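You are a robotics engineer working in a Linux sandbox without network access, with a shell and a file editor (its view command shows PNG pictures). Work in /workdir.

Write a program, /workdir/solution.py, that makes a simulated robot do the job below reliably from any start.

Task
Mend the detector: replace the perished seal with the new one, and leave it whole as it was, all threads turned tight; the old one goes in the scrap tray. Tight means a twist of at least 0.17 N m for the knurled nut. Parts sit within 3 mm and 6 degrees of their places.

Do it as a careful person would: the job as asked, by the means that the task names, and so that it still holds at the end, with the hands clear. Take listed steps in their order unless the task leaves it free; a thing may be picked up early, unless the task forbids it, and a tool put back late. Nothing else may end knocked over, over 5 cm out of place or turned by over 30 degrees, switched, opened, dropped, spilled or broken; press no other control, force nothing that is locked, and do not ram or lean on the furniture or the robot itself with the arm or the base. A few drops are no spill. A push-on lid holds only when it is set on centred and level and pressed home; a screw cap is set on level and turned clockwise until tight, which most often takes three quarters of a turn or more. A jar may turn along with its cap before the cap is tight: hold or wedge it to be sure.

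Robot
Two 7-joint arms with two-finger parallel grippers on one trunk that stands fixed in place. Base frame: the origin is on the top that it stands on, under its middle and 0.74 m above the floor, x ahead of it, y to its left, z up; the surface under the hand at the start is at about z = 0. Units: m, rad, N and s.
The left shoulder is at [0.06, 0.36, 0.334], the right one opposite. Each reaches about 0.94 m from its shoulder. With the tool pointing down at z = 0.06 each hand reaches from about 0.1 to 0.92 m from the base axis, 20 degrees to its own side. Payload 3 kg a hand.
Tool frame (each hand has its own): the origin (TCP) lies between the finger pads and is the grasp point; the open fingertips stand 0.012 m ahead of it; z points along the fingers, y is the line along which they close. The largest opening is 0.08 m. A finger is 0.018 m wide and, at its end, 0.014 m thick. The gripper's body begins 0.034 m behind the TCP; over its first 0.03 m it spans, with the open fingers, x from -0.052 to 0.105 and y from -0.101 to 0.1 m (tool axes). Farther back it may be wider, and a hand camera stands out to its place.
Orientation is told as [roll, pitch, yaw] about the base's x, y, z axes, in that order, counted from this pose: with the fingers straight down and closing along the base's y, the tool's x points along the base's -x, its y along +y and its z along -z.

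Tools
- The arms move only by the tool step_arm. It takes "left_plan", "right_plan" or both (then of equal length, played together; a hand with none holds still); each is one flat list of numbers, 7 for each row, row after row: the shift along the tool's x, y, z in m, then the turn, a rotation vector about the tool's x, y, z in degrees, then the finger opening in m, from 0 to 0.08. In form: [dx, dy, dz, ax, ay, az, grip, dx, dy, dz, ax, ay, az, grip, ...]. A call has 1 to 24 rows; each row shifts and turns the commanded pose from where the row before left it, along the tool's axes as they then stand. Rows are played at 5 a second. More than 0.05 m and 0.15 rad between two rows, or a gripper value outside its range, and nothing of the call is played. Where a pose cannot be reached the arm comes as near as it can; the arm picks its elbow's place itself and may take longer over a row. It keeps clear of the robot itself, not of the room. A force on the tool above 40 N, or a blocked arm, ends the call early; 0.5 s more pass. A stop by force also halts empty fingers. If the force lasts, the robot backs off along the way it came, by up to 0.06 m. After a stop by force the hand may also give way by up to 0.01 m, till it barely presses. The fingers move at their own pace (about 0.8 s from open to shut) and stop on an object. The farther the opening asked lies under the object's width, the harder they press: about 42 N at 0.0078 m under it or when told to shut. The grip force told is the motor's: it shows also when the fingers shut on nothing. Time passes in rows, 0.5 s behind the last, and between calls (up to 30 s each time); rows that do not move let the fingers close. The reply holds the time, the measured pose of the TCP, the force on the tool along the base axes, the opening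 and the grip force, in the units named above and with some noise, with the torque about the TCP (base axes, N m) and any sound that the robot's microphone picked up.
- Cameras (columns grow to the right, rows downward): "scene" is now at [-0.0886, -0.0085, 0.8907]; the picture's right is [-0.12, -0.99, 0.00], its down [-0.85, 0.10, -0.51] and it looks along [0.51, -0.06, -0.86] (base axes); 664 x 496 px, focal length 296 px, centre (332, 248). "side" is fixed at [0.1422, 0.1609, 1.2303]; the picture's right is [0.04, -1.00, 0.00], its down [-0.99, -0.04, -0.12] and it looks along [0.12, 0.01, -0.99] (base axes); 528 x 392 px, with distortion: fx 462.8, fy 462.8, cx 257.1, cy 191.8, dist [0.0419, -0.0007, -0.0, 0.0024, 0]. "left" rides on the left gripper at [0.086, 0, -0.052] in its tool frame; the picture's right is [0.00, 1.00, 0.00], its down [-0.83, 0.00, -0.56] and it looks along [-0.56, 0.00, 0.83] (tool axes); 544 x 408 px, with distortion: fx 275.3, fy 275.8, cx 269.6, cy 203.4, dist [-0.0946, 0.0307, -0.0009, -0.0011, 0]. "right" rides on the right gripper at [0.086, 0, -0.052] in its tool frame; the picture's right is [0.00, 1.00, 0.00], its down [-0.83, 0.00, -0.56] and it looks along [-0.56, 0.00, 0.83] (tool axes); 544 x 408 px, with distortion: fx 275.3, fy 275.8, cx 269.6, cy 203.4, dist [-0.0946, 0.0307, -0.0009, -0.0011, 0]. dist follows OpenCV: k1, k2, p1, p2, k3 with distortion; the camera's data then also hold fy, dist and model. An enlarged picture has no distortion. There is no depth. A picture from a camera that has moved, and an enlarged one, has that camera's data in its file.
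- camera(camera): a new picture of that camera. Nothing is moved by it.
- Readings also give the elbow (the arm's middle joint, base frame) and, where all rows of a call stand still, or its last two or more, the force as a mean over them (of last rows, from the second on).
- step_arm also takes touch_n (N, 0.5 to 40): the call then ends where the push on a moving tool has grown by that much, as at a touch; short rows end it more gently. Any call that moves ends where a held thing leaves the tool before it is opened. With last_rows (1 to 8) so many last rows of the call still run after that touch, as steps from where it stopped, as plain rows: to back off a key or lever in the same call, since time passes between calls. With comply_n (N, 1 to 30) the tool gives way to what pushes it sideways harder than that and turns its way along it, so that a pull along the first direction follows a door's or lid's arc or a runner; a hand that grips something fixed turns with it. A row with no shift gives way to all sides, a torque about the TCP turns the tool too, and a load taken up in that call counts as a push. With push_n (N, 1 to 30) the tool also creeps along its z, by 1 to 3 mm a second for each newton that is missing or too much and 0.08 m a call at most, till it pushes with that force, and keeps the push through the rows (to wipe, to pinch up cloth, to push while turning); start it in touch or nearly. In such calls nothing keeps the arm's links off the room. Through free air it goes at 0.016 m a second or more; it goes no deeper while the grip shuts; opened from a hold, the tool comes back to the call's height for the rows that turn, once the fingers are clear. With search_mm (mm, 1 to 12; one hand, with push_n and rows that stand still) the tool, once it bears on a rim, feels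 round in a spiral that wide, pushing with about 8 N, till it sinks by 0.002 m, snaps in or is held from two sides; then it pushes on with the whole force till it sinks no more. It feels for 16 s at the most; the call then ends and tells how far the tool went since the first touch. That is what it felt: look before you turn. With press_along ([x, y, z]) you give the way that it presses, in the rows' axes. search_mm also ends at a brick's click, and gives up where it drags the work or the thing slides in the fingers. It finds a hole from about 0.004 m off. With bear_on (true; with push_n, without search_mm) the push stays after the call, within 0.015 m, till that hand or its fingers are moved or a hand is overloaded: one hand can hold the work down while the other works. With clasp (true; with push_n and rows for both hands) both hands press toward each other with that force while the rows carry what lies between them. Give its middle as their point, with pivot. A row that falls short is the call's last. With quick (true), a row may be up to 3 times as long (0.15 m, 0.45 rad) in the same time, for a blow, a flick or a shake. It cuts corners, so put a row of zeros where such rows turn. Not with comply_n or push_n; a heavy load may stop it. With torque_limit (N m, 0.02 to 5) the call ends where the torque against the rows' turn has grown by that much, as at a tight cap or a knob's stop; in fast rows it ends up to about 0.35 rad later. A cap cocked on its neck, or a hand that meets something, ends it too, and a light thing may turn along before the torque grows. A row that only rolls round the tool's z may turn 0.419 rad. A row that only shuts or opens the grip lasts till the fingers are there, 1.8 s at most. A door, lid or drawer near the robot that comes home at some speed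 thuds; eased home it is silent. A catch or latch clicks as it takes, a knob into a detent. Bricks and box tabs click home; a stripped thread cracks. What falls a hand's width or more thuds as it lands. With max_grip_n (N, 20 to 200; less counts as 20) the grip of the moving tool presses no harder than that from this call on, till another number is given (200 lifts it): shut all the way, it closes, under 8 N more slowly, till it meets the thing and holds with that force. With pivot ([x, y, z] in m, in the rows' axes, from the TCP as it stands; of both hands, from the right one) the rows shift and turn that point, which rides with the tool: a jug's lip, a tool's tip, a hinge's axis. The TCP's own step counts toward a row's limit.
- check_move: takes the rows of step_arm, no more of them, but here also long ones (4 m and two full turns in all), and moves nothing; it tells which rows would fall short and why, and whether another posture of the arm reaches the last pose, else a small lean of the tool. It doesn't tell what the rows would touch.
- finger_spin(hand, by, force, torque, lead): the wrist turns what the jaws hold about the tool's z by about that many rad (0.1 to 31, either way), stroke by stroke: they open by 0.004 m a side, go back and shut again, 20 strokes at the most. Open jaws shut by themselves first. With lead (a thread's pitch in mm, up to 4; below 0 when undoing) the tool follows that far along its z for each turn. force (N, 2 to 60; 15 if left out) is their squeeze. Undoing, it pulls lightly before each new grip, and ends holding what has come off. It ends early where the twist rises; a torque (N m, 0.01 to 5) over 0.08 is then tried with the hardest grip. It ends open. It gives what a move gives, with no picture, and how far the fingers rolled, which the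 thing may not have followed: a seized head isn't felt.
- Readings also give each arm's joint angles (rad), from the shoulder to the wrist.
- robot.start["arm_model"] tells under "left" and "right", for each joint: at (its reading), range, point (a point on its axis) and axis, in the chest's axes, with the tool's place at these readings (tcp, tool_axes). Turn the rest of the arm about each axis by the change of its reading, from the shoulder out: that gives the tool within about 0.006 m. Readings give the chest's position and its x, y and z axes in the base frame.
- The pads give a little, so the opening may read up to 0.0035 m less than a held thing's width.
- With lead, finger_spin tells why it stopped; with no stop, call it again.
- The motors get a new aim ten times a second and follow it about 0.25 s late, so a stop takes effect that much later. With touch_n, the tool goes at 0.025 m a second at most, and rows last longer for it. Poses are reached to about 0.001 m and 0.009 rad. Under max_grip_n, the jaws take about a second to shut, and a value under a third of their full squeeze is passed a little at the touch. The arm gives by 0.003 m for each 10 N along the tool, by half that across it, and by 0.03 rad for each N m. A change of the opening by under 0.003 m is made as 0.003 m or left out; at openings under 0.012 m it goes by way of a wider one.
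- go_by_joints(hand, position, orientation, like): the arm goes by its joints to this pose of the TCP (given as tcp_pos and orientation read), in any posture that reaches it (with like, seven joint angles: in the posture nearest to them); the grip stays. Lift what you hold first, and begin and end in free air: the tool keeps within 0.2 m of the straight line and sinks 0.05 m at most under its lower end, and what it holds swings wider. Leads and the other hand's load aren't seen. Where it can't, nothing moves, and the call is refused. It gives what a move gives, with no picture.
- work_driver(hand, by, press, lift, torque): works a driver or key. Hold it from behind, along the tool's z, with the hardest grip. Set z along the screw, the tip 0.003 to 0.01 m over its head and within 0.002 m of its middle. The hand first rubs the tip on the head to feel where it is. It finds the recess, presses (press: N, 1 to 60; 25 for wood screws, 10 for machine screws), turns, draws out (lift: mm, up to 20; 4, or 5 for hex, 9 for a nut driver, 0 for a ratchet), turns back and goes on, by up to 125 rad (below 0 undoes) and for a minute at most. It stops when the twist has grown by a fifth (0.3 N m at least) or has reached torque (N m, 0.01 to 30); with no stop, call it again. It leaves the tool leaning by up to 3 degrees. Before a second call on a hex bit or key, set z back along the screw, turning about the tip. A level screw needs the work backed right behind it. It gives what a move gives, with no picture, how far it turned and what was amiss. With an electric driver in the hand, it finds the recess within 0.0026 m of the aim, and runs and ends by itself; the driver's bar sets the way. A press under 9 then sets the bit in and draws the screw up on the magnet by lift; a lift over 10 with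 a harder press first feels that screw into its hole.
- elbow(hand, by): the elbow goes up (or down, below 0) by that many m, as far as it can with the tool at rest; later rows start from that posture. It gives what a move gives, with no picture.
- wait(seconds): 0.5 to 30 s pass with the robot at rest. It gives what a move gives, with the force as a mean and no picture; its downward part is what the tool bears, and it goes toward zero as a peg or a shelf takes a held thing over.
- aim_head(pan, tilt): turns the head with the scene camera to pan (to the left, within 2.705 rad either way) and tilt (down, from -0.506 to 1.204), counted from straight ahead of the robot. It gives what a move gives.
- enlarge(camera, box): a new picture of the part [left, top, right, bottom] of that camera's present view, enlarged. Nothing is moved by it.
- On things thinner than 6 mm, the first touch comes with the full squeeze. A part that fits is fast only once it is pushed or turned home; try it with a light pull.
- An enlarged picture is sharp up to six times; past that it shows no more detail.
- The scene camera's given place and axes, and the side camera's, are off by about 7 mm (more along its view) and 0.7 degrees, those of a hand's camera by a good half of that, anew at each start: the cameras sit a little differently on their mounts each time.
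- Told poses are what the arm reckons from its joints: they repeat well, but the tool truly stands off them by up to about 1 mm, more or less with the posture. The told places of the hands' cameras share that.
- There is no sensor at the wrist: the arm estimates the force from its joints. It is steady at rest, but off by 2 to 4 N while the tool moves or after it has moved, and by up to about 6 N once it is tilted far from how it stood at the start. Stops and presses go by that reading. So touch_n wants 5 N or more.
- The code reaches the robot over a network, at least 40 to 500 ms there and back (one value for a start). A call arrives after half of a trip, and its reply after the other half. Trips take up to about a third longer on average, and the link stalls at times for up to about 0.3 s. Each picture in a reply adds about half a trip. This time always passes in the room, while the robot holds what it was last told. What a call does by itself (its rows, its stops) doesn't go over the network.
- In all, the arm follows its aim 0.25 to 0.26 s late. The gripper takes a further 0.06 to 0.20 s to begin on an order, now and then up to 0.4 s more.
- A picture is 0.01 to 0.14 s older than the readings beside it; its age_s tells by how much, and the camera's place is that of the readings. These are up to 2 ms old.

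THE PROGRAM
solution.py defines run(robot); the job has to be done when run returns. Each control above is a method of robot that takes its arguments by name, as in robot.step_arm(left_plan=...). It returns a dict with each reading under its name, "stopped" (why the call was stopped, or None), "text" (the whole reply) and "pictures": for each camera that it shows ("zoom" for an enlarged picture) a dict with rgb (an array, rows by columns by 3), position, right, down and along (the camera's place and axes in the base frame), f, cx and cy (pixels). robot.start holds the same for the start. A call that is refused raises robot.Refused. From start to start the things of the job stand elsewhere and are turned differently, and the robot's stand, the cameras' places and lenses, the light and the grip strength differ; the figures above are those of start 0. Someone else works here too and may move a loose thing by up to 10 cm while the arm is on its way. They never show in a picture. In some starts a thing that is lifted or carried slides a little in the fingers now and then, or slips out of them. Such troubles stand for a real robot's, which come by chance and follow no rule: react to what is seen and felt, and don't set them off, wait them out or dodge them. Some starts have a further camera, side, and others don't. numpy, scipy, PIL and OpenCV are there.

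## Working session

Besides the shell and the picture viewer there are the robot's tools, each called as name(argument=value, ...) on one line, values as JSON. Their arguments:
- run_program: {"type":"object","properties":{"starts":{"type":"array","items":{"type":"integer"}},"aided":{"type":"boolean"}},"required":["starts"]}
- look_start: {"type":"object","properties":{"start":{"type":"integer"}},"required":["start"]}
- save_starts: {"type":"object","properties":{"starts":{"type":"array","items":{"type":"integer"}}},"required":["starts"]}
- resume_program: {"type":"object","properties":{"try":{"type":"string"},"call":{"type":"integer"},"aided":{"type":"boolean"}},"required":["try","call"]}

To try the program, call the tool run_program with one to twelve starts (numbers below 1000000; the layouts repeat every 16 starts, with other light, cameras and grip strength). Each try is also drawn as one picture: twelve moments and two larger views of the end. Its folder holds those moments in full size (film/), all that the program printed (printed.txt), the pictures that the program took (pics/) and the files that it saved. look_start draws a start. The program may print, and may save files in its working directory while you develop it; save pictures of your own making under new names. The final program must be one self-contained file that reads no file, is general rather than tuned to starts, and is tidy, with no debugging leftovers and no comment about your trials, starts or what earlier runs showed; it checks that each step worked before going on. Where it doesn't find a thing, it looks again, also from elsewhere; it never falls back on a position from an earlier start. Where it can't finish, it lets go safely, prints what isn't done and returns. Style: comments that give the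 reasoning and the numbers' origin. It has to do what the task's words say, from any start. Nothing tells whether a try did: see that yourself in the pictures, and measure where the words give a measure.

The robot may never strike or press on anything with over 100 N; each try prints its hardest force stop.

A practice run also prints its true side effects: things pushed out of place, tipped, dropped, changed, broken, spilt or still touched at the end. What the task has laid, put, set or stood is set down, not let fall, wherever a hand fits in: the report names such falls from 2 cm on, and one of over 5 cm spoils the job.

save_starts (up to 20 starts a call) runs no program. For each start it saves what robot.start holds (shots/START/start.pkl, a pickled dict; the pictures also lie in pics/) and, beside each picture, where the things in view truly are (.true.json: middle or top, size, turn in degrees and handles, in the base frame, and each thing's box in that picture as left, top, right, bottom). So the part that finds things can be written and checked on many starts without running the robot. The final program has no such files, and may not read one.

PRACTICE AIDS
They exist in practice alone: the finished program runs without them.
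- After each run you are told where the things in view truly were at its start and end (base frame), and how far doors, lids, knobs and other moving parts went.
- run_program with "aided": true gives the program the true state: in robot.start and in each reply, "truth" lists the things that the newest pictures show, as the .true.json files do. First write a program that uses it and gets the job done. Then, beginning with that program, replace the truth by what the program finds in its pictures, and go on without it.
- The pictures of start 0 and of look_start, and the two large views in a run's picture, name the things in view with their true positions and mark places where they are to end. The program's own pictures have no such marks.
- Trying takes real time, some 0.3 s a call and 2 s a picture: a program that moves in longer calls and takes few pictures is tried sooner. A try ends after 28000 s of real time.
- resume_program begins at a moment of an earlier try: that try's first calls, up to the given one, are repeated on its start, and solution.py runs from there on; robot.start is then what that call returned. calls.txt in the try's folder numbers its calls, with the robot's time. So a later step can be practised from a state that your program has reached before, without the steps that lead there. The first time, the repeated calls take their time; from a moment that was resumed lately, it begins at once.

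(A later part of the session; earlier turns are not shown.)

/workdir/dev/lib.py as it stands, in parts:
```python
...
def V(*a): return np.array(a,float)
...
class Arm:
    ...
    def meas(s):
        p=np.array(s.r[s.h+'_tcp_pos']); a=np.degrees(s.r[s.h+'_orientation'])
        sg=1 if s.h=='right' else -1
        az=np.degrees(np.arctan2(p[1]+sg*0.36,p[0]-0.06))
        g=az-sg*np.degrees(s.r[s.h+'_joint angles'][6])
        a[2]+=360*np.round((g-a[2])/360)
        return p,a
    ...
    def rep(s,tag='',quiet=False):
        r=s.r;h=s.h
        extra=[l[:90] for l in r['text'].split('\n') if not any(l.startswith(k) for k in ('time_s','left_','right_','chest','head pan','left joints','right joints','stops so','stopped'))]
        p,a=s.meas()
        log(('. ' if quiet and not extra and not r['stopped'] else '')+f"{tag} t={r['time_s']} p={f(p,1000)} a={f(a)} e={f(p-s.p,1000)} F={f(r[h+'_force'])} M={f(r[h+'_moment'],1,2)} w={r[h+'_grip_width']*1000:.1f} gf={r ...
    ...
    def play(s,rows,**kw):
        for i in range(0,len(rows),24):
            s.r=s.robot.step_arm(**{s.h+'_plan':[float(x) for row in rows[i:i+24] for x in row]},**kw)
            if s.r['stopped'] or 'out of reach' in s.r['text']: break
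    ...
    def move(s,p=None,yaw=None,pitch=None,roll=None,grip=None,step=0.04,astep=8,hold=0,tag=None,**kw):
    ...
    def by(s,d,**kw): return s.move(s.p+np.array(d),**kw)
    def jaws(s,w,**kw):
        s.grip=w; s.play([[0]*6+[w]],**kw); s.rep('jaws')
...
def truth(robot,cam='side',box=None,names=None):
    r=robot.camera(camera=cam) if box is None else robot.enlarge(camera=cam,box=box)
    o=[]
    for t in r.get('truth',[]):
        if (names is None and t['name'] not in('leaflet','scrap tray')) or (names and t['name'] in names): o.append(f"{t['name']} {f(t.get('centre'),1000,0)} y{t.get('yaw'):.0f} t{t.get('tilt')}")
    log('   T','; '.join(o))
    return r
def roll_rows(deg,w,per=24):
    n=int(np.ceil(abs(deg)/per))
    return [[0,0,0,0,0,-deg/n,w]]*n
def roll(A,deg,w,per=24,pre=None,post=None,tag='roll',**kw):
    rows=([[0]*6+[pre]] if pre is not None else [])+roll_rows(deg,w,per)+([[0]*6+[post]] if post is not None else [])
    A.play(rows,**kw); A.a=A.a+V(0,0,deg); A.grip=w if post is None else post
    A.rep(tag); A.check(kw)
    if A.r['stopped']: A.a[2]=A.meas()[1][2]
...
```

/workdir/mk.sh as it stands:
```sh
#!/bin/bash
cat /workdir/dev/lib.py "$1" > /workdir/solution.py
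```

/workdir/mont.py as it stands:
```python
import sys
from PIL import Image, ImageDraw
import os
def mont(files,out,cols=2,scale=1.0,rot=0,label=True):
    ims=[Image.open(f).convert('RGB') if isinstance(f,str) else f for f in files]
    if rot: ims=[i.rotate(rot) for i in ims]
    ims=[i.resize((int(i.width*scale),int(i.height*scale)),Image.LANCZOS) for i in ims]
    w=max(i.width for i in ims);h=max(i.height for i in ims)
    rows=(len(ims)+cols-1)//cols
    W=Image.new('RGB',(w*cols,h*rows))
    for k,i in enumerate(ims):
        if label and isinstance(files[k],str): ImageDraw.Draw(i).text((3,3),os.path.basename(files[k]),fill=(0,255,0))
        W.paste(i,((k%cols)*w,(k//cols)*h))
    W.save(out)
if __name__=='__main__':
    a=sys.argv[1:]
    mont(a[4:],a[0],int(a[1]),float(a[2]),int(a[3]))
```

resume_program(try="020_start0", call=254, aided=true)

```text
start 0: the program ran to its end; ended at 629 s after 118 calls; force stops 0; side effects: fob nut0 is still touched; picture: runs/021_start0/film.png
truly, at the start (base frame, m): detector float middle [0.335, 0.14, 0.073], turned -90.0 degrees; seal middle [0.379, -0.017, 0.006], turned -127.0 degrees; sight tube middle [0.335, 0.14, 0.094], turned -90.0 degrees; vent head middle [0.335, 0.14, 0.164], turned -90.0 degrees; knurled nut middle [0.335, 0.181, 0.163], turned -90.0 degrees; knurled nut middle [0.335, 0.099, 0.163], turned -90.0 degrees; perished seal middle [0.335, 0.14, 0.048], turned -90.0 degrees; scrap tray top [0.459, -0.23, 0.004], turned -122.0 degrees; scrap tray middle [0.459, -0.23, 0.011], turned -122.0 degrees; leaflet middle [0.572, 0.515, 0.133], turned -81.0 degrees
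truly, at the end (base frame, m): detector float middle [0.335, 0.14, 0.073], turned -90.0 degrees; seal middle [0.335, 0.14, 0.048], turned -135.0 degrees; sight tube middle [0.335, 0.14, 0.094], turned -90.0 degrees; top gasket middle [0.335, 0.14, 0.135], turned -89.0 degrees; vent head middle [0.335, 0.138, 0.167], turned -89.0 degrees; knurled nut middle [0.335, 0.099, 0.162], turned -72.0 degrees; knurled nut middle [0.25, -0.05, 0.008], turned -164.0 degrees; perished seal middle [0.448, -0.221, 0.01], turned -165.0 degrees; scrap tray top [0.455, -0.227, 0.004], turned -122.0 degrees; scrap tray middle [0.455, -0.227, 0.011], turned -122.0 degrees
```

```bash
cd /workdir; cat runs/021_start0/log.txt | grep -v '^\. ' | grep -v '^back' | sed 's/ q=\[[^]]*\]//' | cut -c1-200; R=runs/021_start0/pics; python3 mont.py /tmp/m.png 4 0.8 0 $R/*.png
```

```text
jaws t=454.3 p=[334.5 139.3 155.0] a=[-0.1 -0.2 90.2] e=[0.0 -0.3 -1.5] F=[1.0 -0.4 0.8] M=[-0.11 0.16 0.08] w=66.6 gf=0.1  
jaws t=463.4 p=[249.8 -112.0 15.9] a=[-0.2 -0.1 89.8] e=[-1.2 -1.0 -0.6] F=[-0.5 0.5 1.1] M=[-0.13 -0.07 0.13] w=23.8 gf=25.2  
up t=466.4 p=[249.7 -110.6 209.4] a=[-0.2 -0.1 89.9] e=[-1.3 0.4 -0.6] F=[-0.1 1.5 -0.6] M=[-0.05 0.05 0.00] w=23.8 gf=25.0  
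over t=468.6 p=[334.9 99.1 208.4] a=[-0.2 -0.2 144.6] e=[-0.1 0.1 -1.6] F=[1.4 -0.5 -1.0] M=[0.08 0.19 0.10] w=23.8 gf=25.7  
down t=470.2 p=[335.1 98.6 191.1] a=[-0.1 -0.2 144.5] e=[0.1 -0.4 -0.9] F=[-0.6 0.2 1.0] M=[-0.10 -0.03 -0.03] w=23.8 gf=25.5  
   T vent head [335 140 164] y-90 t0; knurled nut [335 99 183] y-20 t0; knurled nut [250 -50 8] y-164 t0
down t=474.0 p=[335.0 98.9 177.3] a=[-0.1 -0.2 144.6] e=[0.0 -0.1 7.3] F=[-0.6 -0.9 0.7] M=[0.01 -0.13 0.25] w=23.8 gf=24.8 stopped in row 15 (right hand): the force on the tool changed by as much as 
wait t=475.1 p=[335.0 98.9 177.3] a=[-0.1 -0.2 144.5] e=[0.0 0.0 0.0] F=[-0.4 -0.7 0.6] M=[0.02 -0.07 0.23] w=23.8 gf=24.2  
   T vent head [335 140 164] y-90 t0; knurled nut [335 99 169] y-20 t0; knurled nut [250 -50 8] y-164 t0
turn0 t=477.1 p=[333.7 98.9 176.8] a=[0.1 -0.1 35.2] e=[-1.3 0.0 -0.5] F=[-2.4 2.1 -2.2] M=[-0.04 0.07 0.08] w=23.8 gf=25.1  
wait t=478.2 p=[333.7 98.9 176.8] a=[0.0 -0.1 35.2] e=[-1.3 0.0 -0.5] F=[-2.4 2.2 -1.9] M=[-0.06 0.07 0.05] w=23.7 gf=24.9  
   T vent head [335 140 164] y-90 t0; knurled nut [335 99 169] y-130 t0; knurled nut [250 -50 8] y-164 t0
turn1 t=483.6 p=[333.7 98.8 176.7] a=[0.3 0.1 34.5] e=[-1.3 -0.1 -0.3] F=[-3.0 1.4 0.0] M=[-0.18 0.12 0.03] w=24.2 gf=24.6  
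wait t=484.7 p=[333.7 98.8 176.7] a=[0.3 0.1 34.5] e=[-1.3 -0.1 -0.3] F=[-3.2 1.0 0.5] M=[-0.18 0.09 0.02] w=24.2 gf=24.8  
turn2 t=490.1 p=[333.8 99.0 176.4] a=[0.2 -0.1 34.7] e=[-1.2 0.1 -0.3] F=[-1.5 0.4 0.7] M=[-0.14 0.33 0.00] w=24.2 gf=24.5  
wait t=491.2 p=[333.8 99.1 176.4] a=[0.2 -0.1 34.7] e=[-1.2 0.2 -0.3] F=[-1.5 0.4 0.8] M=[-0.15 0.36 -0.04] w=24.2 gf=24.1  
turn3 t=496.2 p=[333.9 99.0 176.2] a=[0.1 0.0 34.4] e=[-1.1 0.1 -0.2] F=[-3.3 0.1 0.1] M=[-0.07 0.10 -0.05] w=23.7 gf=25.0  
wait t=497.3 p=[333.9 99.0 176.2] a=[0.1 0.0 34.4] e=[-1.1 0.1 -0.2] F=[-3.3 0.2 0.2] M=[-0.09 0.09 -0.03] w=23.7 gf=24.7  
turn4 t=502.1 p=[333.6 98.8 175.9] a=[0.1 0.2 34.5] e=[-1.4 -0.1 -0.2] F=[-3.3 0.2 0.8] M=[-0.02 0.08 -0.13] w=24.2 gf=24.7  
wait t=503.2 p=[333.6 98.9 175.9] a=[0.0 0.2 34.6] e=[-1.4 0.0 -0.2] F=[-3.2 0.5 0.7] M=[-0.05 0.06 -0.12] w=24.2 gf=24.8  
   T vent head [335 140 164] y-90 t0; knurled nut [335 99 167] y148 t0; knurled nut [250 -50 8] y-164 t0
turn5 t=508.6 p=[333.8 98.8 175.3] a=[0.2 -0.2 34.7] e=[-1.2 -0.1 -0.5] F=[-2.4 1.0 -0.3] M=[-0.14 0.10 -0.06] w=24.2 gf=25.4  
wait t=509.7 p=[333.8 98.8 175.3] a=[0.2 -0.2 34.7] e=[-1.2 -0.1 -0.5] F=[-2.4 1.1 -0.3] M=[-0.12 0.11 -0.08] w=24.2 gf=24.8  
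turn6 t=514.3 p=[333.6 98.9 175.3] a=[0.0 0.1 34.4] e=[-1.4 0.0 -0.2] F=[-1.8 1.7 1.7] M=[-0.37 0.21 0.06] w=23.7 gf=25.3  
wait t=515.4 p=[333.6 98.9 175.3] a=[0.0 0.1 34.4] e=[-1.4 0.0 -0.2] F=[-1.7 1.8 1.6] M=[-0.34 0.22 0.05] w=23.7 gf=24.7  
turn7 t=520.2 p=[333.6 98.8 174.9] a=[0.1 0.0 34.4] e=[-1.4 -0.1 -0.3] F=[-3.1 0.8 0.9] M=[-0.03 0.05 0.12] w=24.2 gf=24.7  
wait t=521.3 p=[333.6 98.8 174.9] a=[0.0 0.0 34.4] e=[-1.4 -0.1 -0.3] F=[-2.9 0.7 0.6] M=[0.02 0.09 0.14] w=24.2 gf=24.6  
turn8 t=526.2 p=[333.9 99.1 174.6] a=[0.2 0.2 34.5] e=[-1.1 0.2 -0.3] F=[-2.3 0.1 -0.6] M=[0.00 0.18 0.07] w=24.3 gf=24.6  
wait t=527.3 p=[333.9 99.1 174.6] a=[0.2 0.2 34.5] e=[-1.1 0.2 -0.3] F=[-2.3 0.4 -0.8] M=[-0.04 0.20 0.06] w=24.3 gf=25.1  
   T vent head [335 140 164] y-90 t0; knurled nut [335 99 166] y68 t0; knurled nut [250 -50 8] y-164 t0
turn9 t=532.1 p=[333.8 98.8 174.6] a=[0.0 -0.1 34.6] e=[-1.2 -0.1 -0.0] F=[-4.0 -1.3 1.4] M=[0.09 -0.06 0.02] w=23.7 gf=25.4  
wait t=533.2 p=[333.8 98.8 174.5] a=[0.0 -0.1 34.7] e=[-1.2 -0.1 -0.1] F=[-4.0 -1.3 1.3] M=[0.05 -0.08 0.02] w=23.7 gf=24.8  
turn10 t=538.5 p=[333.7 98.9 174.0] a=[0.0 0.1 34.6] e=[-1.3 0.0 -0.3] F=[-2.0 1.0 1.0] M=[-0.14 0.22 -0.05] w=24.2 gf=24.4  
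wait t=539.6 p=[333.7 98.9 174.0] a=[-0.1 0.1 34.6] e=[-1.3 0.0 -0.3] F=[-1.9 1.4 0.8] M=[-0.16 0.22 -0.02] w=24.2 gf=24.8  
turn11 t=544.6 p=[333.7 99.0 173.9] a=[0.2 -0.1 34.6] e=[-1.3 0.1 -0.1] F=[-2.1 0.0 1.3] M=[-0.07 0.12 -0.08] w=24.3 gf=25.2  
wait t=545.7 p=[333.7 99.0 173.9] a=[0.2 -0.1 34.6] e=[-1.3 0.1 -0.1] F=[-2.0 -0.2 1.1] M=[-0.06 0.14 -0.08] w=24.3 gf=24.8  
turn12 t=550.7 p=[333.7 98.8 173.7] a=[0.1 0.0 34.4] e=[-1.3 -0.1 -0.0] F=[-4.1 1.1 -0.3] M=[0.05 0.21 0.15] w=23.8 gf=24.7  
wait t=551.8 p=[333.7 98.8 173.7] a=[0.0 0.0 34.5] e=[-1.3 -0.1 -0.0] F=[-4.0 0.7 0.1] M=[0.03 0.14 0.17] w=23.8 gf=25.1  
   T vent head [335 140 164] y-90 t0; knurled nut [335 99 165] y-13 t0; knurled nut [250 -50 8] y-164 t0
turn13 t=558.1 p=[333.5 98.9 173.0] a=[0.1 -0.1 34.5] e=[-1.5 0.0 -0.4] F=[-1.9 0.5 1.2] M=[-0.02 0.20 -0.03] w=24.2 gf=24.4  
wait t=559.3 p=[333.5 98.9 173.0] a=[0.1 -0.1 34.6] e=[-1.5 0.0 -0.4] F=[-2.1 0.4 1.4] M=[-0.07 0.19 0.01] w=24.2 gf=25.3  
turn14 t=565.0 p=[333.8 99.0 173.2] a=[0.0 0.1 34.7] e=[-1.2 0.1 0.1] F=[-2.4 -0.3 1.6] M=[0.04 0.23 -0.06] w=24.3 gf=24.6  
wait t=566.1 p=[333.8 99.0 173.2] a=[0.0 0.1 34.5] e=[-1.2 0.1 0.1] F=[-2.7 -0.3 1.6] M=[-0.01 0.20 -0.09] w=24.3 gf=25.4  
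turn15 t=571.5 p=[334.0 99.0 172.0] a=[0.1 -0.2 34.4] e=[-1.0 0.1 -0.8] F=[-2.0 0.2 1.5] M=[-0.08 0.17 0.02] w=23.8 gf=24.6  
wait t=572.6 p=[334.0 99.0 172.0] a=[0.0 -0.2 34.4] e=[-1.0 0.1 -0.8] F=[-2.1 0.8 1.6] M=[-0.19 0.11 0.03] w=23.8 gf=24.3  
turn16 t=577.4 p=[333.8 98.9 171.9] a=[0.2 -0.1 34.3] e=[-1.2 0.0 -0.6] F=[-2.0 1.5 1.8] M=[-0.13 0.28 0.00] w=24.2 gf=24.9  
wait t=578.5 p=[333.8 98.9 171.9] a=[0.3 -0.1 34.4] e=[-1.2 0.0 -0.6] F=[-2.4 0.5 2.6] M=[-0.10 0.32 0.01] w=24.2 gf=24.6  
   T vent head [335 140 164] y-90 t0; knurled nut [335 99 164] y-93 t0; knurled nut [250 -50 8] y-164 t0
turn17 t=583.7 p=[334.0 98.9 172.1] a=[0.2 -0.1 34.3] e=[-1.0 0.0 -0.1] F=[-3.9 0.8 0.8] M=[-0.09 0.02 0.06] w=24.3 gf=25.1  
wait t=584.8 p=[334.0 98.9 172.1] a=[0.1 0.0 34.3] e=[-1.0 0.0 -0.1] F=[-4.2 1.4 0.7] M=[-0.14 0.07 0.10] w=24.3 gf=25.0  
turn18 t=590.3 p=[333.8 98.9 172.0] a=[0.0 0.1 34.5] e=[-1.2 0.0 0.1] F=[-2.3 0.4 -0.2] M=[-0.06 0.25 -0.06] w=23.8 gf=24.4  
wait t=591.4 p=[333.8 98.9 172.0] a=[-0.1 0.1 34.4] e=[-1.2 0.0 0.1] F=[-2.2 0.5 -0.1] M=[-0.11 0.23 -0.07] w=23.8 gf=24.1  
turn19 t=596.3 p=[334.0 99.2 171.4] a=[0.2 0.1 34.5] e=[-1.0 0.3 -0.2] F=[-1.6 1.9 1.5] M=[-0.04 0.35 -0.05] w=24.2 gf=25.3  
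wait t=597.4 p=[334.0 99.2 171.4] a=[0.3 0.0 34.5] e=[-1.0 0.3 -0.2] F=[-1.9 1.1 2.4] M=[-0.05 0.32 -0.05] w=24.2 gf=25.2  
turn20 t=602.4 p=[333.6 99.0 171.5] a=[0.1 -0.2 34.3] e=[-1.4 0.1 0.2] F=[-1.2 2.9 0.7] M=[-0.46 0.18 0.00] w=24.3 gf=24.8  
wait t=603.5 p=[333.6 99.0 171.5] a=[0.1 -0.1 34.4] e=[-1.4 0.1 0.2] F=[-1.1 3.3 0.7] M=[-0.51 0.19 -0.01] w=24.3 gf=24.8  
   T vent head [335 139 165] y-89 t3; knurled nut [335 99 162] y-174 t0; knurled nut [250 -50 8] y-164 t0
turn21 t=608.5 p=[333.6 98.8 170.6] a=[0.0 0.1 34.6] e=[-1.4 -0.1 -0.4] F=[-1.7 0.9 1.8] M=[-0.07 0.05 0.13] w=23.8 gf=24.5  
wait t=609.6 p=[333.6 98.8 170.6] a=[-0.1 0.0 34.6] e=[-1.4 -0.1 -0.4] F=[-1.9 0.6 2.0] M=[-0.10 0.03 0.16] w=23.8 gf=24.6  
turn22 t=614.6 p=[334.2 99.1 170.4] a=[0.4 0.1 34.6] e=[-0.8 0.2 -0.3] F=[-1.4 1.9 -0.6] M=[-0.12 0.01 0.08] w=24.2 gf=25.3  
wait t=615.7 p=[334.3 99.1 170.4] a=[0.3 0.1 34.6] e=[-0.7 0.2 -0.3] F=[-1.5 2.0 -0.8] M=[-0.12 -0.02 0.03] w=24.2 gf=25.2  
turn23 t=621.1 p=[334.2 99.1 170.0] a=[0.1 0.0 34.8] e=[-0.8 0.2 -0.4] F=[-3.8 0.6 1.5] M=[0.02 0.18 0.11] w=24.3 gf=22.9  
wait t=622.2 p=[334.3 99.2 170.0] a=[0.1 0.1 34.5] e=[-0.7 0.3 -0.4] F=[-3.4 0.8 1.7] M=[-0.01 0.15 0.08] w=24.2 gf=22.6  
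turn24 t=627.3 p=[334.2 98.9 170.1] a=[0.0 0.0 85.0] e=[-0.8 0.0 -0.0] F=[0.1 1.0 0.1] M=[-0.12 0.07 0.06] w=24.2 gf=22.8 stopped in row 5 (right hand): the torque grew by the amount asked; the comman
wait t=628.4 p=[334.2 98.9 170.1] a=[0.0 0.0 85.1] e=[0.0 0.0 0.0] F=[0.4 0.9 0.1] M=[-0.14 0.08 0.04] w=24.2 gf=22.8  
   T vent head [335 138 167] y-89 t8; knurled nut [335 99 162] y-72 t0; knurled nut [250 -50 8] y-164 t0
```

View /tmp/m.png

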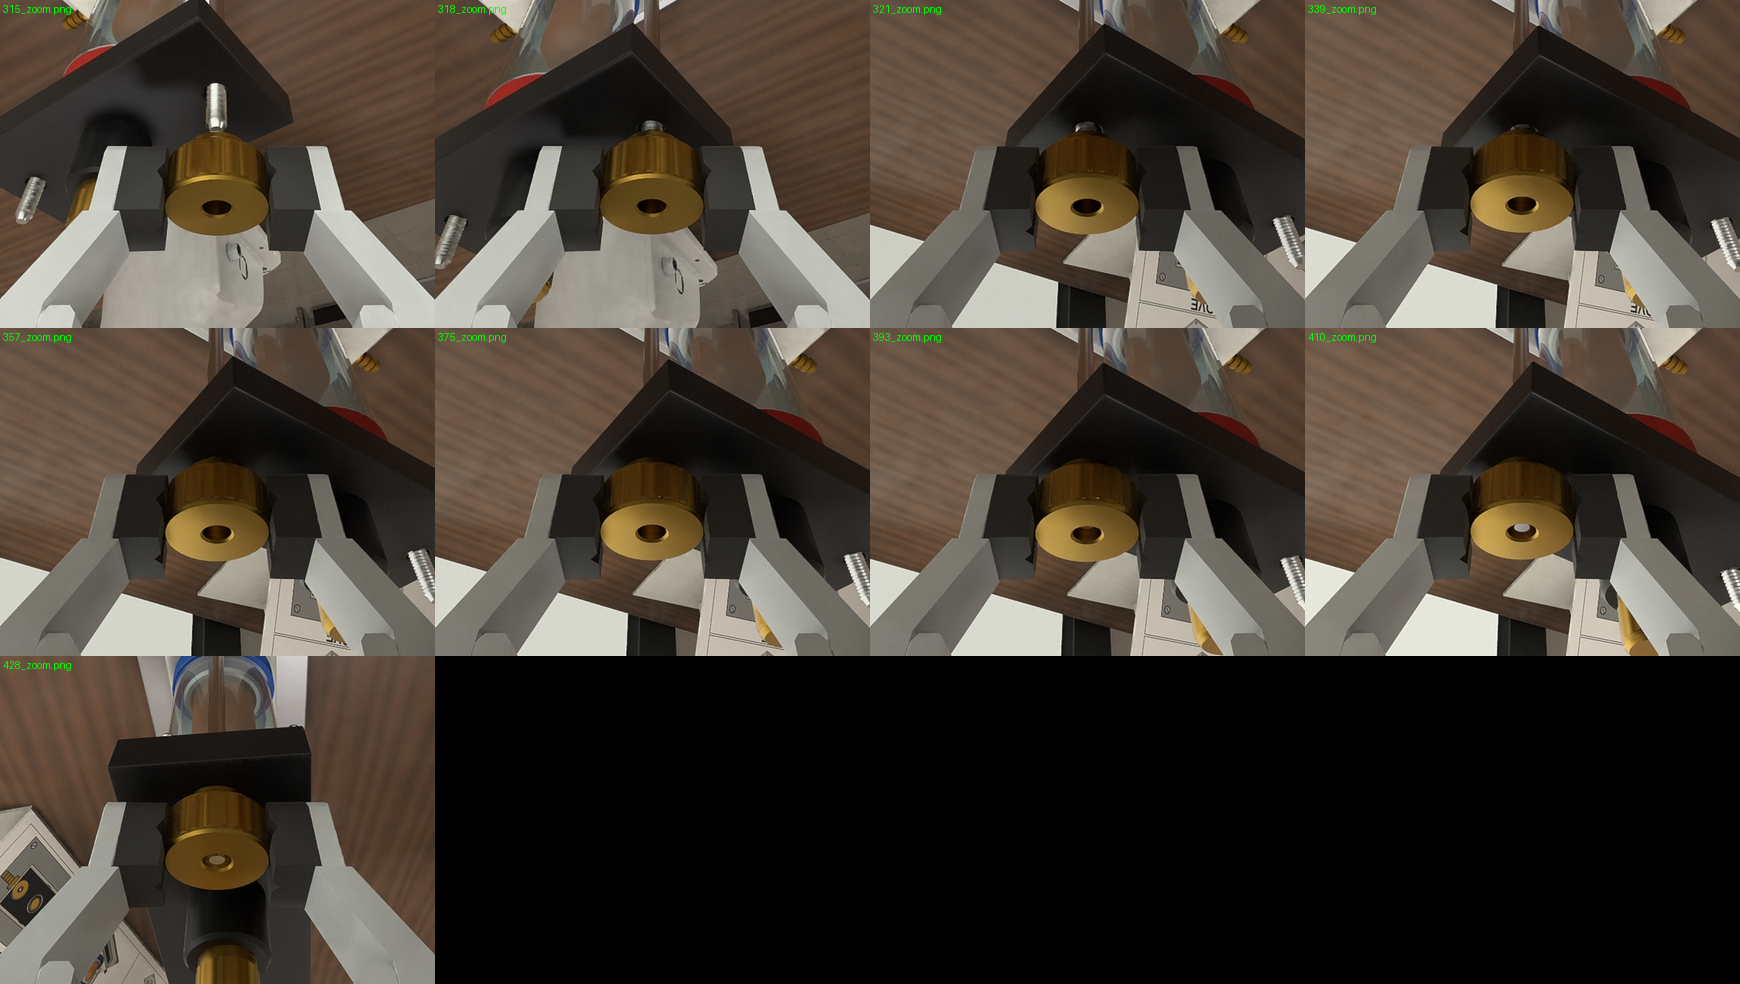

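```bash
cd /workdir; grep -n "" runs/021_start0/calls.txt | sed -n '335,350p'; grep -c "" runs/021_start0/calls.txt
cat > dev/e15.py <<'E'
def run(robot):
    A=Arm(robot,'right',0.019)
    C=V(0.335,0.14,0); N=['knurled nut','vent head']
    A.jaws(0.04)
    A.by([0,0,0.04],step=0.02)
    c=V(0.25,-0.05,0); S=V(0.335,0.181,0)
    A.move(c+V(0,0,0.21),grip=0.04,yaw=90,roll=0,pitch=0)
    A.move(c+V(0,0,0.04),step=0.03)
    A.move(c+V(0,0,0.0165),step=0.005,hold=1)
    A.jaws(0.019)
    A.move(c+V(0,0,0.21),step=0.03,tag='up')
    A.move(S+V(0,0,0.21),yaw=145,tag='over')
    A.move(S+V(0,0,0.192),step=0.006,hold=2,tag='down')
    A.move(S+V(0,0,0.170),step=0.001,touch_n=5,tag='down')
    truth(robot,'right',names=N,box=[130,200,410,408])
    for k in range(9):
        rows=([[0]*6+[0.019]]+roll_rows(-110,0.019)+[[0]*6+[0.029]]+roll_rows(110,0.029))*2
        rows[7][2]=rows[19][2]=0.0003; A.p[2]-=0.0006
        A.play(rows); A.rep('two')
    truth(robot,'right',names=N,box=[130,200,410,408])
    for k in range(6):
        A.jaws(0.019)
        for j in range(10):
            A.play(roll_rows(-11,0.019)+[[0]*6+[0.019]]*2); A.a[2]-=11; A.rep(f'step{k}.{j} yawerr={A.meas()[1][2]-A.a[2]:.2f}')
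            if abs(A.r['right_moment'][2])>0.4: 
                truth(robot,'right',names=N,box=[130,200,410,408]); return
        truth(robot,'right',names=N,box=[130,200,410,408])
        roll(A,110,0.029,pre=0.029,tag='back')
E
./mk.sh dev/e15.py; grep -n "turn17" runs/021_start0/log.txt | cut -c1-60
```

```text
335:335 575.4 s step_arm
336:336 577.4 s step_arm
337:337 578.5 s wait
338:338 578.6 s enlarge
339:339 580.9 s step_arm
340:340 581.7 s step_arm
341:341 583.7 s step_arm
342:342 584.8 s wait
343:343 587.2 s step_arm
344:344 588.0 s step_arm
345:345 590.3 s step_arm
346:346 591.4 s wait
347:347 593.5 s step_arm
348:348 594.3 s step_arm
349:349 596.3 s step_arm
350:350 597.4 s wait
372
70:turn17 t=583.7 p=[334.0 98.9 172.1] a=[0.2 -0.1 34.3] e=[
```

resume_program(try="021_start0", call=342, aided=true)

```text
start 0: the program ran to its end; ended at 754 s after 99 calls; force stops 1, the hardest at 40 N; side effects: fob head is still touched; picture: runs/022_start0/film.png
truly, at the start (base frame, m): detector float middle [0.335, 0.14, 0.073], turned -90.0 degrees; seal middle [0.379, -0.017, 0.006], turned -127.0 degrees; sight tube middle [0.335, 0.14, 0.094], turned -90.0 degrees; vent head middle [0.335, 0.14, 0.164], turned -90.0 degrees; knurled nut middle [0.335, 0.181, 0.163], turned -90.0 degrees; knurled nut middle [0.335, 0.099, 0.163], turned -90.0 degrees; perished seal middle [0.335, 0.14, 0.048], turned -90.0 degrees; scrap tray top [0.459, -0.23, 0.004], turned -122.0 degrees; scrap tray middle [0.459, -0.23, 0.011], turned -122.0 degrees; leaflet middle [0.572, 0.515, 0.133], turned -81.0 degrees
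truly, at the end (base frame, m): detector float middle [0.335, 0.14, 0.073], turned -90.0 degrees; seal middle [0.335, 0.14, 0.048], turned -133.0 degrees; sight tube middle [0.335, 0.14, 0.094], turned -87.0 degrees; top gasket middle [0.334, 0.14, 0.136], turned -87.0 degrees; vent head middle [0.335, 0.14, 0.164], turned -89.0 degrees; knurled nut middle [0.335, 0.099, 0.163], turned 157.0 degrees; knurled nut middle [0.335, 0.181, 0.164], turned -134.0 degrees; perished seal middle [0.448, -0.221, 0.01], turned -165.0 degrees; scrap tray top [0.455, -0.227, 0.004], turned -122.0 degrees; leaflet middle [0.572, 0.515, 0.133], turned -81.0 degrees
```

```bash
cd /workdir; cat runs/022_start0/log.txt | grep -v '^\. ' | grep -v '^back' | sed 's/ q=\[[^]]*\]//' | cut -c1-200
```

```text
jaws t=586.2 p=[334.0 98.9 171.9] a=[0.1 0.0 34.3] e=[0.0 0.0 -0.1] F=[0.0 0.3 -0.4] M=[-0.02 -0.04 0.04] w=40.3 gf=0.1  
jaws t=594.4 p=[252.1 -50.8 16.3] a=[-0.1 -0.1 90.4] e=[2.1 -0.8 -0.2] F=[0.7 0.6 0.9] M=[-0.10 0.17 0.04] w=23.8 gf=25.6  
up t=596.4 p=[251.9 -50.8 210.0] a=[-0.1 -0.1 90.4] e=[1.9 -0.8 0.0] F=[1.3 1.1 -0.9] M=[-0.07 0.28 -0.16] w=23.8 gf=24.4  
over t=598.4 p=[334.9 181.5 209.6] a=[0.1 0.0 145.2] e=[-0.1 0.5 -0.4] F=[1.6 0.2 -0.5] M=[-0.03 0.06 -0.11] w=23.7 gf=24.8  
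down t=600.0 p=[335.5 181.4 191.9] a=[0.0 0.0 145.7] e=[0.5 0.4 -0.1] F=[1.6 2.0 0.8] M=[-0.15 0.29 0.11] w=23.7 gf=25.1  
down t=603.8 p=[335.0 180.6 177.6] a=[0.0 0.0 145.6] e=[0.0 -0.4 7.6] F=[0.0 1.8 2.3] M=[-0.26 0.19 0.05] w=23.7 gf=24.5 stopped in row 16 (right hand): the force on the tool changed by as much as was
   T vent head [335 140 164] y-90 t0; knurled nut [335 99 163] y157 t0; knurled nut [335 181 169] y-110 t0
two t=610.6 p=[335.8 181.1 175.1] a=[0.0 0.2 145.8] e=[0.8 0.5 -1.9] F=[-0.4 2.7 -0.2] M=[-0.34 0.06 -0.07] w=29.4 gf=0.0  
two t=617.4 p=[335.1 181.1 171.8] a=[0.1 0.1 146.1] e=[0.1 0.5 -4.6] F=[0.6 1.1 0.1] M=[-0.23 0.20 -0.13] w=29.4 gf=0.1  
two t=624.8 p=[335.8 180.9 168.5] a=[0.3 -0.1 146.0] e=[0.8 0.3 -7.3] F=[1.0 0.2 0.3] M=[-0.06 0.22 -0.13] w=29.3 gf=0.1  
two t=631.4 p=[334.6 181.9 167.2] a=[0.1 -0.1 146.0] e=[-0.4 1.3 -8.0] F=[-2.7 0.9 5.0] M=[0.04 0.17 -0.14] w=29.1 gf=0.4  
two t=638.0 p=[333.1 183.4 167.1] a=[0.2 -0.2 146.0] e=[-1.9 2.8 -7.5] F=[-5.4 2.6 11.8] M=[-0.23 0.24 -0.06] w=29.4 gf=0.6  
two t=644.4 p=[330.7 184.7 167.0] a=[0.4 -0.1 145.6] e=[-4.3 4.1 -7.0] F=[-10.5 6.9 18.7] M=[-0.48 0.39 -0.18] w=29.1 gf=1.0  
two t=651.0 p=[328.3 186.9 167.2] a=[0.3 -0.5 145.9] e=[-6.7 6.3 -6.2] F=[-14.4 8.0 24.6] M=[-0.22 0.54 -0.48] w=29.8 gf=1.1  
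two t=652.0 p=[328.2 185.5 167.2] a=[0.8 -0.2 146.0] e=[-6.8 4.9 -5.6] F=[-2.0 -4.8 4.4] M=[0.32 -0.07 -0.04] w=23.8 gf=21.4 stopped in row 1 (right hand): the force on the tool passed its limit at 40
two t=658.4 p=[328.9 185.7 167.1] a=[0.4 -0.2 146.3] e=[-6.1 5.1 -5.1] F=[0.9 -1.2 9.1] M=[-0.24 0.02 0.08] w=28.6 gf=0.0  
   T vent head [335 140 164] y-89 t0; knurled nut [335 99 163] y158 t0; knurled nut [335 181 165] y168 t0
jaws t=659.7 p=[328.3 185.4 167.2] a=[0.4 -0.3 146.2] e=[-6.7 4.8 -5.0] F=[-2.8 -5.8 10.3] M=[-0.06 -0.06 -0.11] w=23.8 gf=25.0  
step0.0 yawerr=0.99 t=661.0 p=[328.9 186.4 167.2] a=[0.4 -0.1 135.0] e=[-6.1 5.8 -5.0] F=[1.6 0.2 9.3] M=[-0.23 0.01 0.05] w=23.8 gf=24.8  
step0.1 yawerr=1.22 t=662.2 p=[330.3 187.2 166.9] a=[0.3 0.1 124.2] e=[-4.7 6.6 -5.3] F=[4.9 3.5 5.8] M=[-0.15 0.10 0.19] w=23.8 gf=24.9  
step0.2 yawerr=1.39 t=663.4 p=[331.2 187.9 167.1] a=[0.3 -0.1 113.4] e=[-3.8 7.3 -5.1] F=[8.6 5.5 5.3] M=[-0.07 -0.31 0.09] w=23.8 gf=24.5  
step0.3 yawerr=1.39 t=664.6 p=[332.7 188.3 167.1] a=[0.4 0.0 102.4] e=[-2.3 7.7 -5.1] F=[12.0 10.1 4.1] M=[-0.18 -0.08 0.17] w=23.8 gf=24.7  
step0.4 yawerr=1.39 t=665.8 p=[334.0 188.6 167.2] a=[0.2 0.1 91.4] e=[-1.0 8.0 -5.0] F=[14.2 10.3 4.8] M=[-0.14 -0.29 0.27] w=23.8 gf=24.4  
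step0.5 yawerr=1.39 t=667.0 p=[335.2 187.9 167.3] a=[0.2 0.1 80.4] e=[0.2 7.3 -4.9] F=[16.3 9.4 3.6] M=[-0.27 -0.17 0.10] w=23.7 gf=24.3  
step0.6 yawerr=1.21 t=668.2 p=[336.4 187.3 167.2] a=[0.2 0.0 69.2] e=[1.4 6.7 -5.0] F=[18.1 6.1 4.6] M=[-0.21 -0.06 0.25] w=23.7 gf=23.8  
step0.7 yawerr=0.98 t=669.4 p=[337.3 186.4 167.1] a=[0.1 0.2 58.0] e=[2.3 5.8 -5.1] F=[20.4 8.1 3.6] M=[-0.29 -0.01 0.17] w=23.7 gf=24.2  
step0.8 yawerr=1.10 t=670.6 p=[338.0 185.7 167.0] a=[0.0 0.2 47.1] e=[3.0 5.1 -5.2] F=[20.9 4.5 4.6] M=[-0.26 -0.06 0.15] w=23.7 gf=24.2  
step0.9 yawerr=0.92 t=671.8 p=[338.8 184.9 167.1] a=[-0.1 0.1 35.9] e=[3.8 4.3 -5.1] F=[22.7 2.0 4.5] M=[-0.38 -0.09 -0.01] w=23.7 gf=24.1  
   T vent head [334 139 164] y-90 t0; knurled nut [335 99 163] y158 t0; knurled nut [335 181 164] y51 t0
jaws t=676.0 p=[328.2 185.3 167.4] a=[0.4 -0.2 145.9] e=[-6.8 4.7 -4.8] F=[-2.2 -4.0 6.6] M=[-0.19 0.06 -0.15] w=23.8 gf=25.1  
step1.0 yawerr=0.99 t=677.2 p=[329.2 186.2 167.0] a=[0.2 -0.1 135.0] e=[-5.8 5.6 -5.2] F=[2.6 0.4 7.1] M=[-0.16 0.12 -0.12] w=23.8 gf=24.8  
step1.1 yawerr=1.10 t=678.4 p=[330.1 187.2 167.2] a=[0.4 0.1 124.1] e=[-4.9 6.6 -5.0] F=[4.6 5.0 5.3] M=[-0.04 0.13 0.06] w=23.8 gf=24.9  
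step1.2 yawerr=1.27 t=679.6 p=[331.3 187.9 167.1] a=[0.3 0.0 113.3] e=[-3.7 7.3 -5.1] F=[6.9 7.0 5.6] M=[-0.27 0.05 0.21] w=23.8 gf=24.4  
step1.3 yawerr=1.27 t=680.8 p=[332.8 188.0 167.2] a=[0.3 0.1 102.3] e=[-2.2 7.4 -5.0] F=[10.7 10.9 4.1] M=[-0.17 -0.14 0.16] w=23.8 gf=23.7  
step1.4 yawerr=1.33 t=682.0 p=[334.1 188.1 167.2] a=[0.2 -0.1 91.3] e=[-0.9 7.5 -5.0] F=[13.0 9.8 2.8] M=[-0.14 -0.12 0.19] w=23.7 gf=23.8  
step1.5 yawerr=1.33 t=683.2 p=[335.2 187.8 166.9] a=[0.2 -0.2 80.3] e=[0.2 7.2 -5.3] F=[16.7 11.3 2.5] M=[-0.32 -0.17 0.16] w=23.7 gf=23.9  
step1.6 yawerr=1.21 t=684.4 p=[336.4 187.5 167.0] a=[0.1 -0.2 69.2] e=[1.4 6.9 -5.2] F=[18.1 7.3 2.2] M=[-0.22 -0.09 0.17] w=23.7 gf=24.4  
step1.7 yawerr=0.81 t=685.6 p=[337.2 186.3 167.2] a=[0.1 -0.1 57.8] e=[2.2 5.7 -5.0] F=[20.8 6.5 1.2] M=[-0.23 0.08 0.10] w=23.7 gf=24.3  
step1.8 yawerr=0.81 t=686.8 p=[338.3 185.6 167.2] a=[-0.1 0.2 46.8] e=[3.3 5.0 -5.0] F=[22.1 5.4 2.7] M=[-0.20 0.02 0.13] w=23.7 gf=24.2  
step1.9 yawerr=0.58 t=688.0 p=[338.9 184.8 167.0] a=[-0.1 0.2 35.6] e=[3.9 4.2 -5.2] F=[21.5 2.4 2.9] M=[-0.23 0.02 0.11] w=23.7 gf=24.1  
   T vent head [334 139 164] y-90 t0; knurled nut [335 99 163] y158 t0; knurled nut [335 181 164] y-10 t0
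jaws t=691.6 p=[327.9 185.6 167.1] a=[0.4 -0.1 146.0] e=[-7.1 5.0 -5.1] F=[0.4 -2.7 8.5] M=[-0.12 -0.11 -0.08] w=23.8 gf=24.8  
step2.0 yawerr=1.28 t=692.8 p=[328.9 186.7 167.0] a=[0.4 0.0 135.3] e=[-6.1 6.1 -5.2] F=[0.6 -0.9 8.4] M=[0.08 -0.24 -0.02] w=23.7 gf=24.1  
step2.1 yawerr=1.10 t=694.0 p=[329.9 187.8 167.2] a=[0.3 0.0 124.1] e=[-5.1 7.2 -5.0] F=[5.7 2.6 4.4] M=[0.06 0.03 0.08] w=23.7 gf=24.4  
step2.2 yawerr=0.99 t=695.2 p=[331.2 188.3 167.1] a=[0.3 0.0 113.0] e=[-3.8 7.7 -5.1] F=[8.5 6.0 5.7] M=[-0.07 -0.01 0.06] w=23.7 gf=24.2  
step2.3 yawerr=0.99 t=696.4 p=[332.4 188.8 167.0] a=[0.2 0.1 102.0] e=[-2.6 8.2 -5.2] F=[12.1 9.6 3.5] M=[-0.08 -0.06 0.21] w=23.7 gf=24.1  
step2.4 yawerr=1.21 t=697.6 p=[334.0 188.9 167.0] a=[0.2 0.1 91.2] e=[-1.0 8.3 -5.2] F=[15.6 13.4 2.5] M=[-0.17 -0.32 0.19] w=23.7 gf=24.7  
step2.5 yawerr=0.98 t=698.8 p=[335.3 188.8 167.1] a=[0.2 0.0 80.0] e=[0.3 8.2 -5.1] F=[16.4 13.3 0.3] M=[-0.32 -0.09 0.20] w=23.7 gf=24.2  
step2.6 yawerr=0.98 t=700.0 p=[336.5 187.6 167.3] a=[0.3 0.0 69.0] e=[1.5 7.0 -4.9] F=[19.4 10.2 1.8] M=[-0.32 -0.02 0.17] w=23.7 gf=24.1  
step2.7 yawerr=0.93 t=701.2 p=[337.7 186.6 167.3] a=[0.2 0.2 57.9] e=[2.7 6.0 -4.9] F=[21.0 6.2 3.0] M=[-0.27 0.01 0.14] w=23.7 gf=24.5  
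step2.8 yawerr=0.93 t=702.4 p=[338.0 185.4 167.2] a=[0.0 0.1 46.9] e=[3.0 4.8 -5.0] F=[22.3 5.3 4.5] M=[-0.40 0.11 0.00] w=23.7 gf=24.5  
step2.9 yawerr=0.58 t=703.6 p=[339.0 184.8 167.2] a=[0.0 0.1 35.6] e=[4.0 4.2 -5.0] F=[22.8 2.1 4.7] M=[-0.44 -0.06 0.11] w=23.7 gf=24.6  
   T vent head [334 139 164] y-90 t0; knurled nut [335 99 163] y157 t0; knurled nut [335 181 164] y-40 t0
jaws t=707.8 p=[328.4 185.4 167.2] a=[0.4 0.0 145.9] e=[-6.6 4.8 -5.0] F=[-1.3 -7.3 9.3] M=[0.16 0.15 -0.17] w=23.7 gf=24.7  
step3.0 yawerr=1.33 t=709.0 p=[329.2 186.3 167.1] a=[0.3 0.0 135.3] e=[-5.8 5.7 -5.1] F=[2.0 -1.9 5.2] M=[0.16 -0.07 -0.01] w=23.7 gf=24.6  
step3.1 yawerr=1.39 t=710.2 p=[330.2 187.2 167.0] a=[0.3 0.1 124.4] e=[-4.8 6.6 -5.2] F=[4.8 3.5 4.3] M=[-0.18 -0.05 0.18] w=23.7 gf=24.1  
step3.2 yawerr=1.22 t=711.5 p=[331.4 187.8 167.0] a=[0.2 0.0 113.2] e=[-3.6 7.2 -5.2] F=[7.8 7.3 3.9] M=[-0.31 -0.02 0.10] w=23.7 gf=24.0  
step3.3 yawerr=1.33 t=712.7 p=[332.7 188.3 167.2] a=[0.2 -0.2 102.3] e=[-2.3 7.7 -5.0] F=[9.8 11.2 4.2] M=[-0.30 -0.18 0.20] w=23.7 gf=24.4  
step3.4 yawerr=1.33 t=713.9 p=[333.9 188.4 167.0] a=[0.2 -0.1 91.3] e=[-1.1 7.8 -5.2] F=[13.2 10.6 3.2] M=[-0.12 -0.13 0.17] w=23.7 gf=23.9  
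step3.5 yawerr=1.21 t=715.1 p=[335.3 188.6 167.1] a=[0.2 -0.1 80.2] e=[0.3 8.0 -5.1] F=[15.8 10.2 1.8] M=[-0.14 -0.18 0.11] w=23.7 gf=24.3  
step3.6 yawerr=0.98 t=716.3 p=[336.8 187.7 167.2] a=[0.1 -0.1 69.0] e=[1.8 7.1 -5.0] F=[20.1 10.7 1.6] M=[-0.25 -0.06 0.07] w=23.7 gf=24.5  
step3.7 yawerr=1.10 t=717.5 p=[337.3 186.3 167.2] a=[0.0 0.1 58.1] e=[2.3 5.7 -5.0] F=[20.0 5.2 3.1] M=[-0.17 0.04 0.12] w=23.7 gf=24.4  
step3.8 yawerr=0.98 t=718.7 p=[338.2 185.9 167.2] a=[-0.1 0.3 47.0] e=[3.2 5.3 -5.0] F=[21.3 4.1 1.9] M=[-0.11 0.08 0.14] w=23.7 gf=25.0  
step3.9 yawerr=0.87 t=720.0 p=[338.8 184.9 167.3] a=[-0.1 0.2 35.9] e=[3.8 4.3 -4.9] F=[23.6 4.1 3.4] M=[-0.30 0.27 0.07] w=23.7 gf=24.0  
   T vent head [334 139 164] y-90 t0; knurled nut [335 99 163] y157 t0; knurled nut [335 181 164] y-99 t0
jaws t=723.8 p=[328.3 185.6 167.3] a=[0.4 -0.2 146.2] e=[-6.7 5.0 -4.9] F=[-0.6 -2.5 7.4] M=[-0.02 0.02 0.01] w=23.8 gf=24.4  
step4.0 yawerr=1.10 t=725.0 p=[329.0 186.9 167.2] a=[0.3 -0.2 135.1] e=[-6.0 6.3 -5.0] F=[3.1 1.1 5.9] M=[0.01 0.01 0.12] w=23.7 gf=23.9  
step4.1 yawerr=1.39 t=726.2 p=[329.9 187.7 167.1] a=[0.3 -0.1 124.4] e=[-5.1 7.1 -5.1] F=[7.2 5.6 3.7] M=[-0.09 0.10 0.07] w=23.7 gf=24.1  
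step4.2 yawerr=1.50 t=727.4 p=[331.2 188.5 167.1] a=[0.3 0.1 113.5] e=[-3.8 7.9 -5.1] F=[10.8 9.4 4.2] M=[-0.21 -0.09 0.11] w=23.7 gf=23.2  
step4.3 yawerr=1.22 t=728.6 p=[332.6 188.8 167.0] a=[0.2 0.0 102.2] e=[-2.4 8.2 -5.2] F=[12.0 8.8 3.3] M=[-0.03 -0.03 0.17] w=23.7 gf=23.3  
step4.4 yawerr=1.10 t=729.8 p=[334.2 188.9 167.1] a=[0.1 0.0 91.1] e=[-0.8 8.3 -5.1] F=[15.4 10.2 2.7] M=[-0.26 -0.05 0.18] w=23.7 gf=23.4  
step4.5 yawerr=1.21 t=731.0 p=[335.6 188.7 167.1] a=[0.1 0.1 80.2] e=[0.6 8.1 -5.1] F=[16.9 10.1 2.8] M=[-0.17 -0.24 0.11] w=23.7 gf=23.3  
step4.6 yawerr=0.98 t=732.2 p=[336.8 188.0 167.1] a=[0.1 0.1 69.0] e=[1.8 7.4 -5.1] F=[20.1 10.4 2.1] M=[-0.25 0.06 0.11] w=23.7 gf=23.3  
step4.7 yawerr=1.10 t=733.4 p=[337.8 186.8 167.3] a=[0.0 0.2 58.1] e=[2.8 6.2 -4.9] F=[21.0 6.7 1.8] M=[-0.13 -0.06 0.18] w=23.7 gf=23.2  
step4.8 yawerr=1.10 t=734.6 p=[338.5 185.7 167.1] a=[0.0 -0.1 47.1] e=[3.5 5.1 -5.1] F=[23.8 3.9 2.8] M=[-0.10 0.05 0.21] w=23.7 gf=23.2  
step4.9 yawerr=0.98 t=735.8 p=[339.0 184.9 167.0] a=[-0.2 0.1 36.0] e=[4.0 4.3 -5.2] F=[21.6 1.9 3.3] M=[-0.24 -0.03 0.04] w=23.7 gf=23.4  
   T vent head [334 139 164] y-90 t0; knurled nut [335 99 163] y157 t0; knurled nut [335 181 164] y-130 t0
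jaws t=739.7 p=[328.2 185.7 167.0] a=[0.4 -0.2 145.9] e=[-6.8 5.1 -5.2] F=[0.1 -6.0 9.5] M=[-0.07 0.06 -0.04] w=23.7 gf=24.6  
step5.0 yawerr=1.10 t=740.9 p=[328.9 186.5 167.1] a=[0.4 -0.1 135.1] e=[-6.1 5.9 -5.1] F=[3.3 0.4 6.7] M=[0.00 0.17 0.12] w=23.7 gf=23.9  
step5.1 yawerr=1.10 t=742.1 p=[330.0 187.5 167.1] a=[0.3 -0.2 124.1] e=[-5.0 6.9 -5.1] F=[4.6 4.5 5.8] M=[-0.10 -0.05 0.10] w=23.7 gf=24.8  
step5.2 yawerr=1.10 t=743.3 p=[331.5 188.2 167.2] a=[0.3 0.1 113.1] e=[-3.5 7.6 -5.0] F=[7.6 7.7 4.0] M=[-0.14 -0.26 0.04] w=23.7 gf=24.9  
step5.3 yawerr=1.27 t=744.5 p=[332.7 188.7 167.2] a=[0.2 0.1 102.3] e=[-2.3 8.1 -5.0] F=[10.4 11.4 1.7] M=[-0.39 -0.27 0.09] w=23.7 gf=24.3  
step5.4 yawerr=1.27 t=745.7 p=[333.9 189.0 167.1] a=[0.3 0.1 91.3] e=[-1.1 8.4 -5.1] F=[14.4 10.8 2.8] M=[-0.04 -0.14 0.05] w=23.7 gf=24.5  
step5.5 yawerr=1.21 t=747.0 p=[335.4 188.6 167.1] a=[0.2 0.1 80.2] e=[0.4 8.0 -5.1] F=[16.5 10.6 2.5] M=[-0.17 -0.22 0.21] w=23.7 gf=24.5  
step5.6 yawerr=0.93 t=748.1 p=[336.8 188.2 167.0] a=[0.1 0.1 68.9] e=[1.8 7.6 -5.2] F=[20.1 11.6 3.2] M=[-0.26 -0.20 0.23] w=23.7 gf=24.0  
step5.7 yawerr=0.98 t=749.3 p=[337.8 187.5 167.1] a=[0.0 0.1 58.0] e=[2.8 6.9 -5.1] F=[23.1 11.5 1.6] M=[-0.33 0.06 0.11] w=23.7 gf=24.4  
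step5.8 yawerr=0.98 t=750.5 p=[339.0 186.6 167.1] a=[-0.2 0.0 47.0] e=[4.0 6.0 -5.1] F=[23.0 7.0 0.7] M=[-0.18 -0.12 0.35] w=23.7 gf=24.3  
step5.9 yawerr=1.10 t=751.7 p=[339.7 185.4 166.9] a=[-0.3 0.1 36.1] e=[4.7 4.8 -5.3] F=[27.1 4.9 3.2] M=[-0.26 -0.13 0.36] w=23.7 gf=24.7  
   T vent head [334 139 164] y-90 t0; knurled nut [335 99 163] y157 t0; knurled nut [335 181 164] y170 t0
```

```bash
cd /workdir; sed -n '343,358p' runs/022_start0/calls.txt
cat > dev/e16.py <<'E'
def run(robot):
    A=Arm(robot,'right',0.019)
    C=V(0.335,0.14,0); N=['knurled nut','vent head']
    S=V(0.335,0.181,0)
    def strokes(n):
        for k in range(n):
            rows=[list(r) for r in ([[0]*6+[0.019]]+roll_rows(-110,0.019)+[[0]*6+[0.029]]+roll_rows(110,0.029))*2]
            rows[7][2]=rows[19][2]=0.0003; A.p[2]-=0.0006
            A.play(rows); A.rep('two')
    def fine(n):
      for k in range(n):
        A.jaws(0.015)
        for j in range(10):
            A.play(roll_rows(-11,0.015)+[[0]*6+[0.015]]*2); A.a[2]-=11; A.rep(f'step{k}.{j} yawerr={A.meas()[1][2]-A.a[2]:.2f}')
            if abs(A.r['right_moment'][2])>0.4: 
                truth(robot,'right',names=N,box=[130,200,410,408]); return
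        truth(robot,'right',names=N,box=[130,200,410,408])
        roll(A,110,0.029,pre=0.029,tag='back')
    strokes(9)
    truth(robot,'right',names=N,box=[130,200,410,408])
    fine(5)
E
./mk.sh dev/e16.py
```

```text
343 586.2 s step_arm
344 587.4 s step_arm
345 589.4 s step_arm
346 591.2 s step_arm
347 593.0 s step_arm
348 594.4 s step_arm
349 596.4 s step_arm
350 598.4 s step_arm
351 600.0 s step_arm
352 603.8 s step_arm
353 603.9 s enlarge
354 610.6 s step_arm
355 617.4 s step_arm
356 624.8 s step_arm
357 631.4 s step_arm
358 638.0 s step_arm
```

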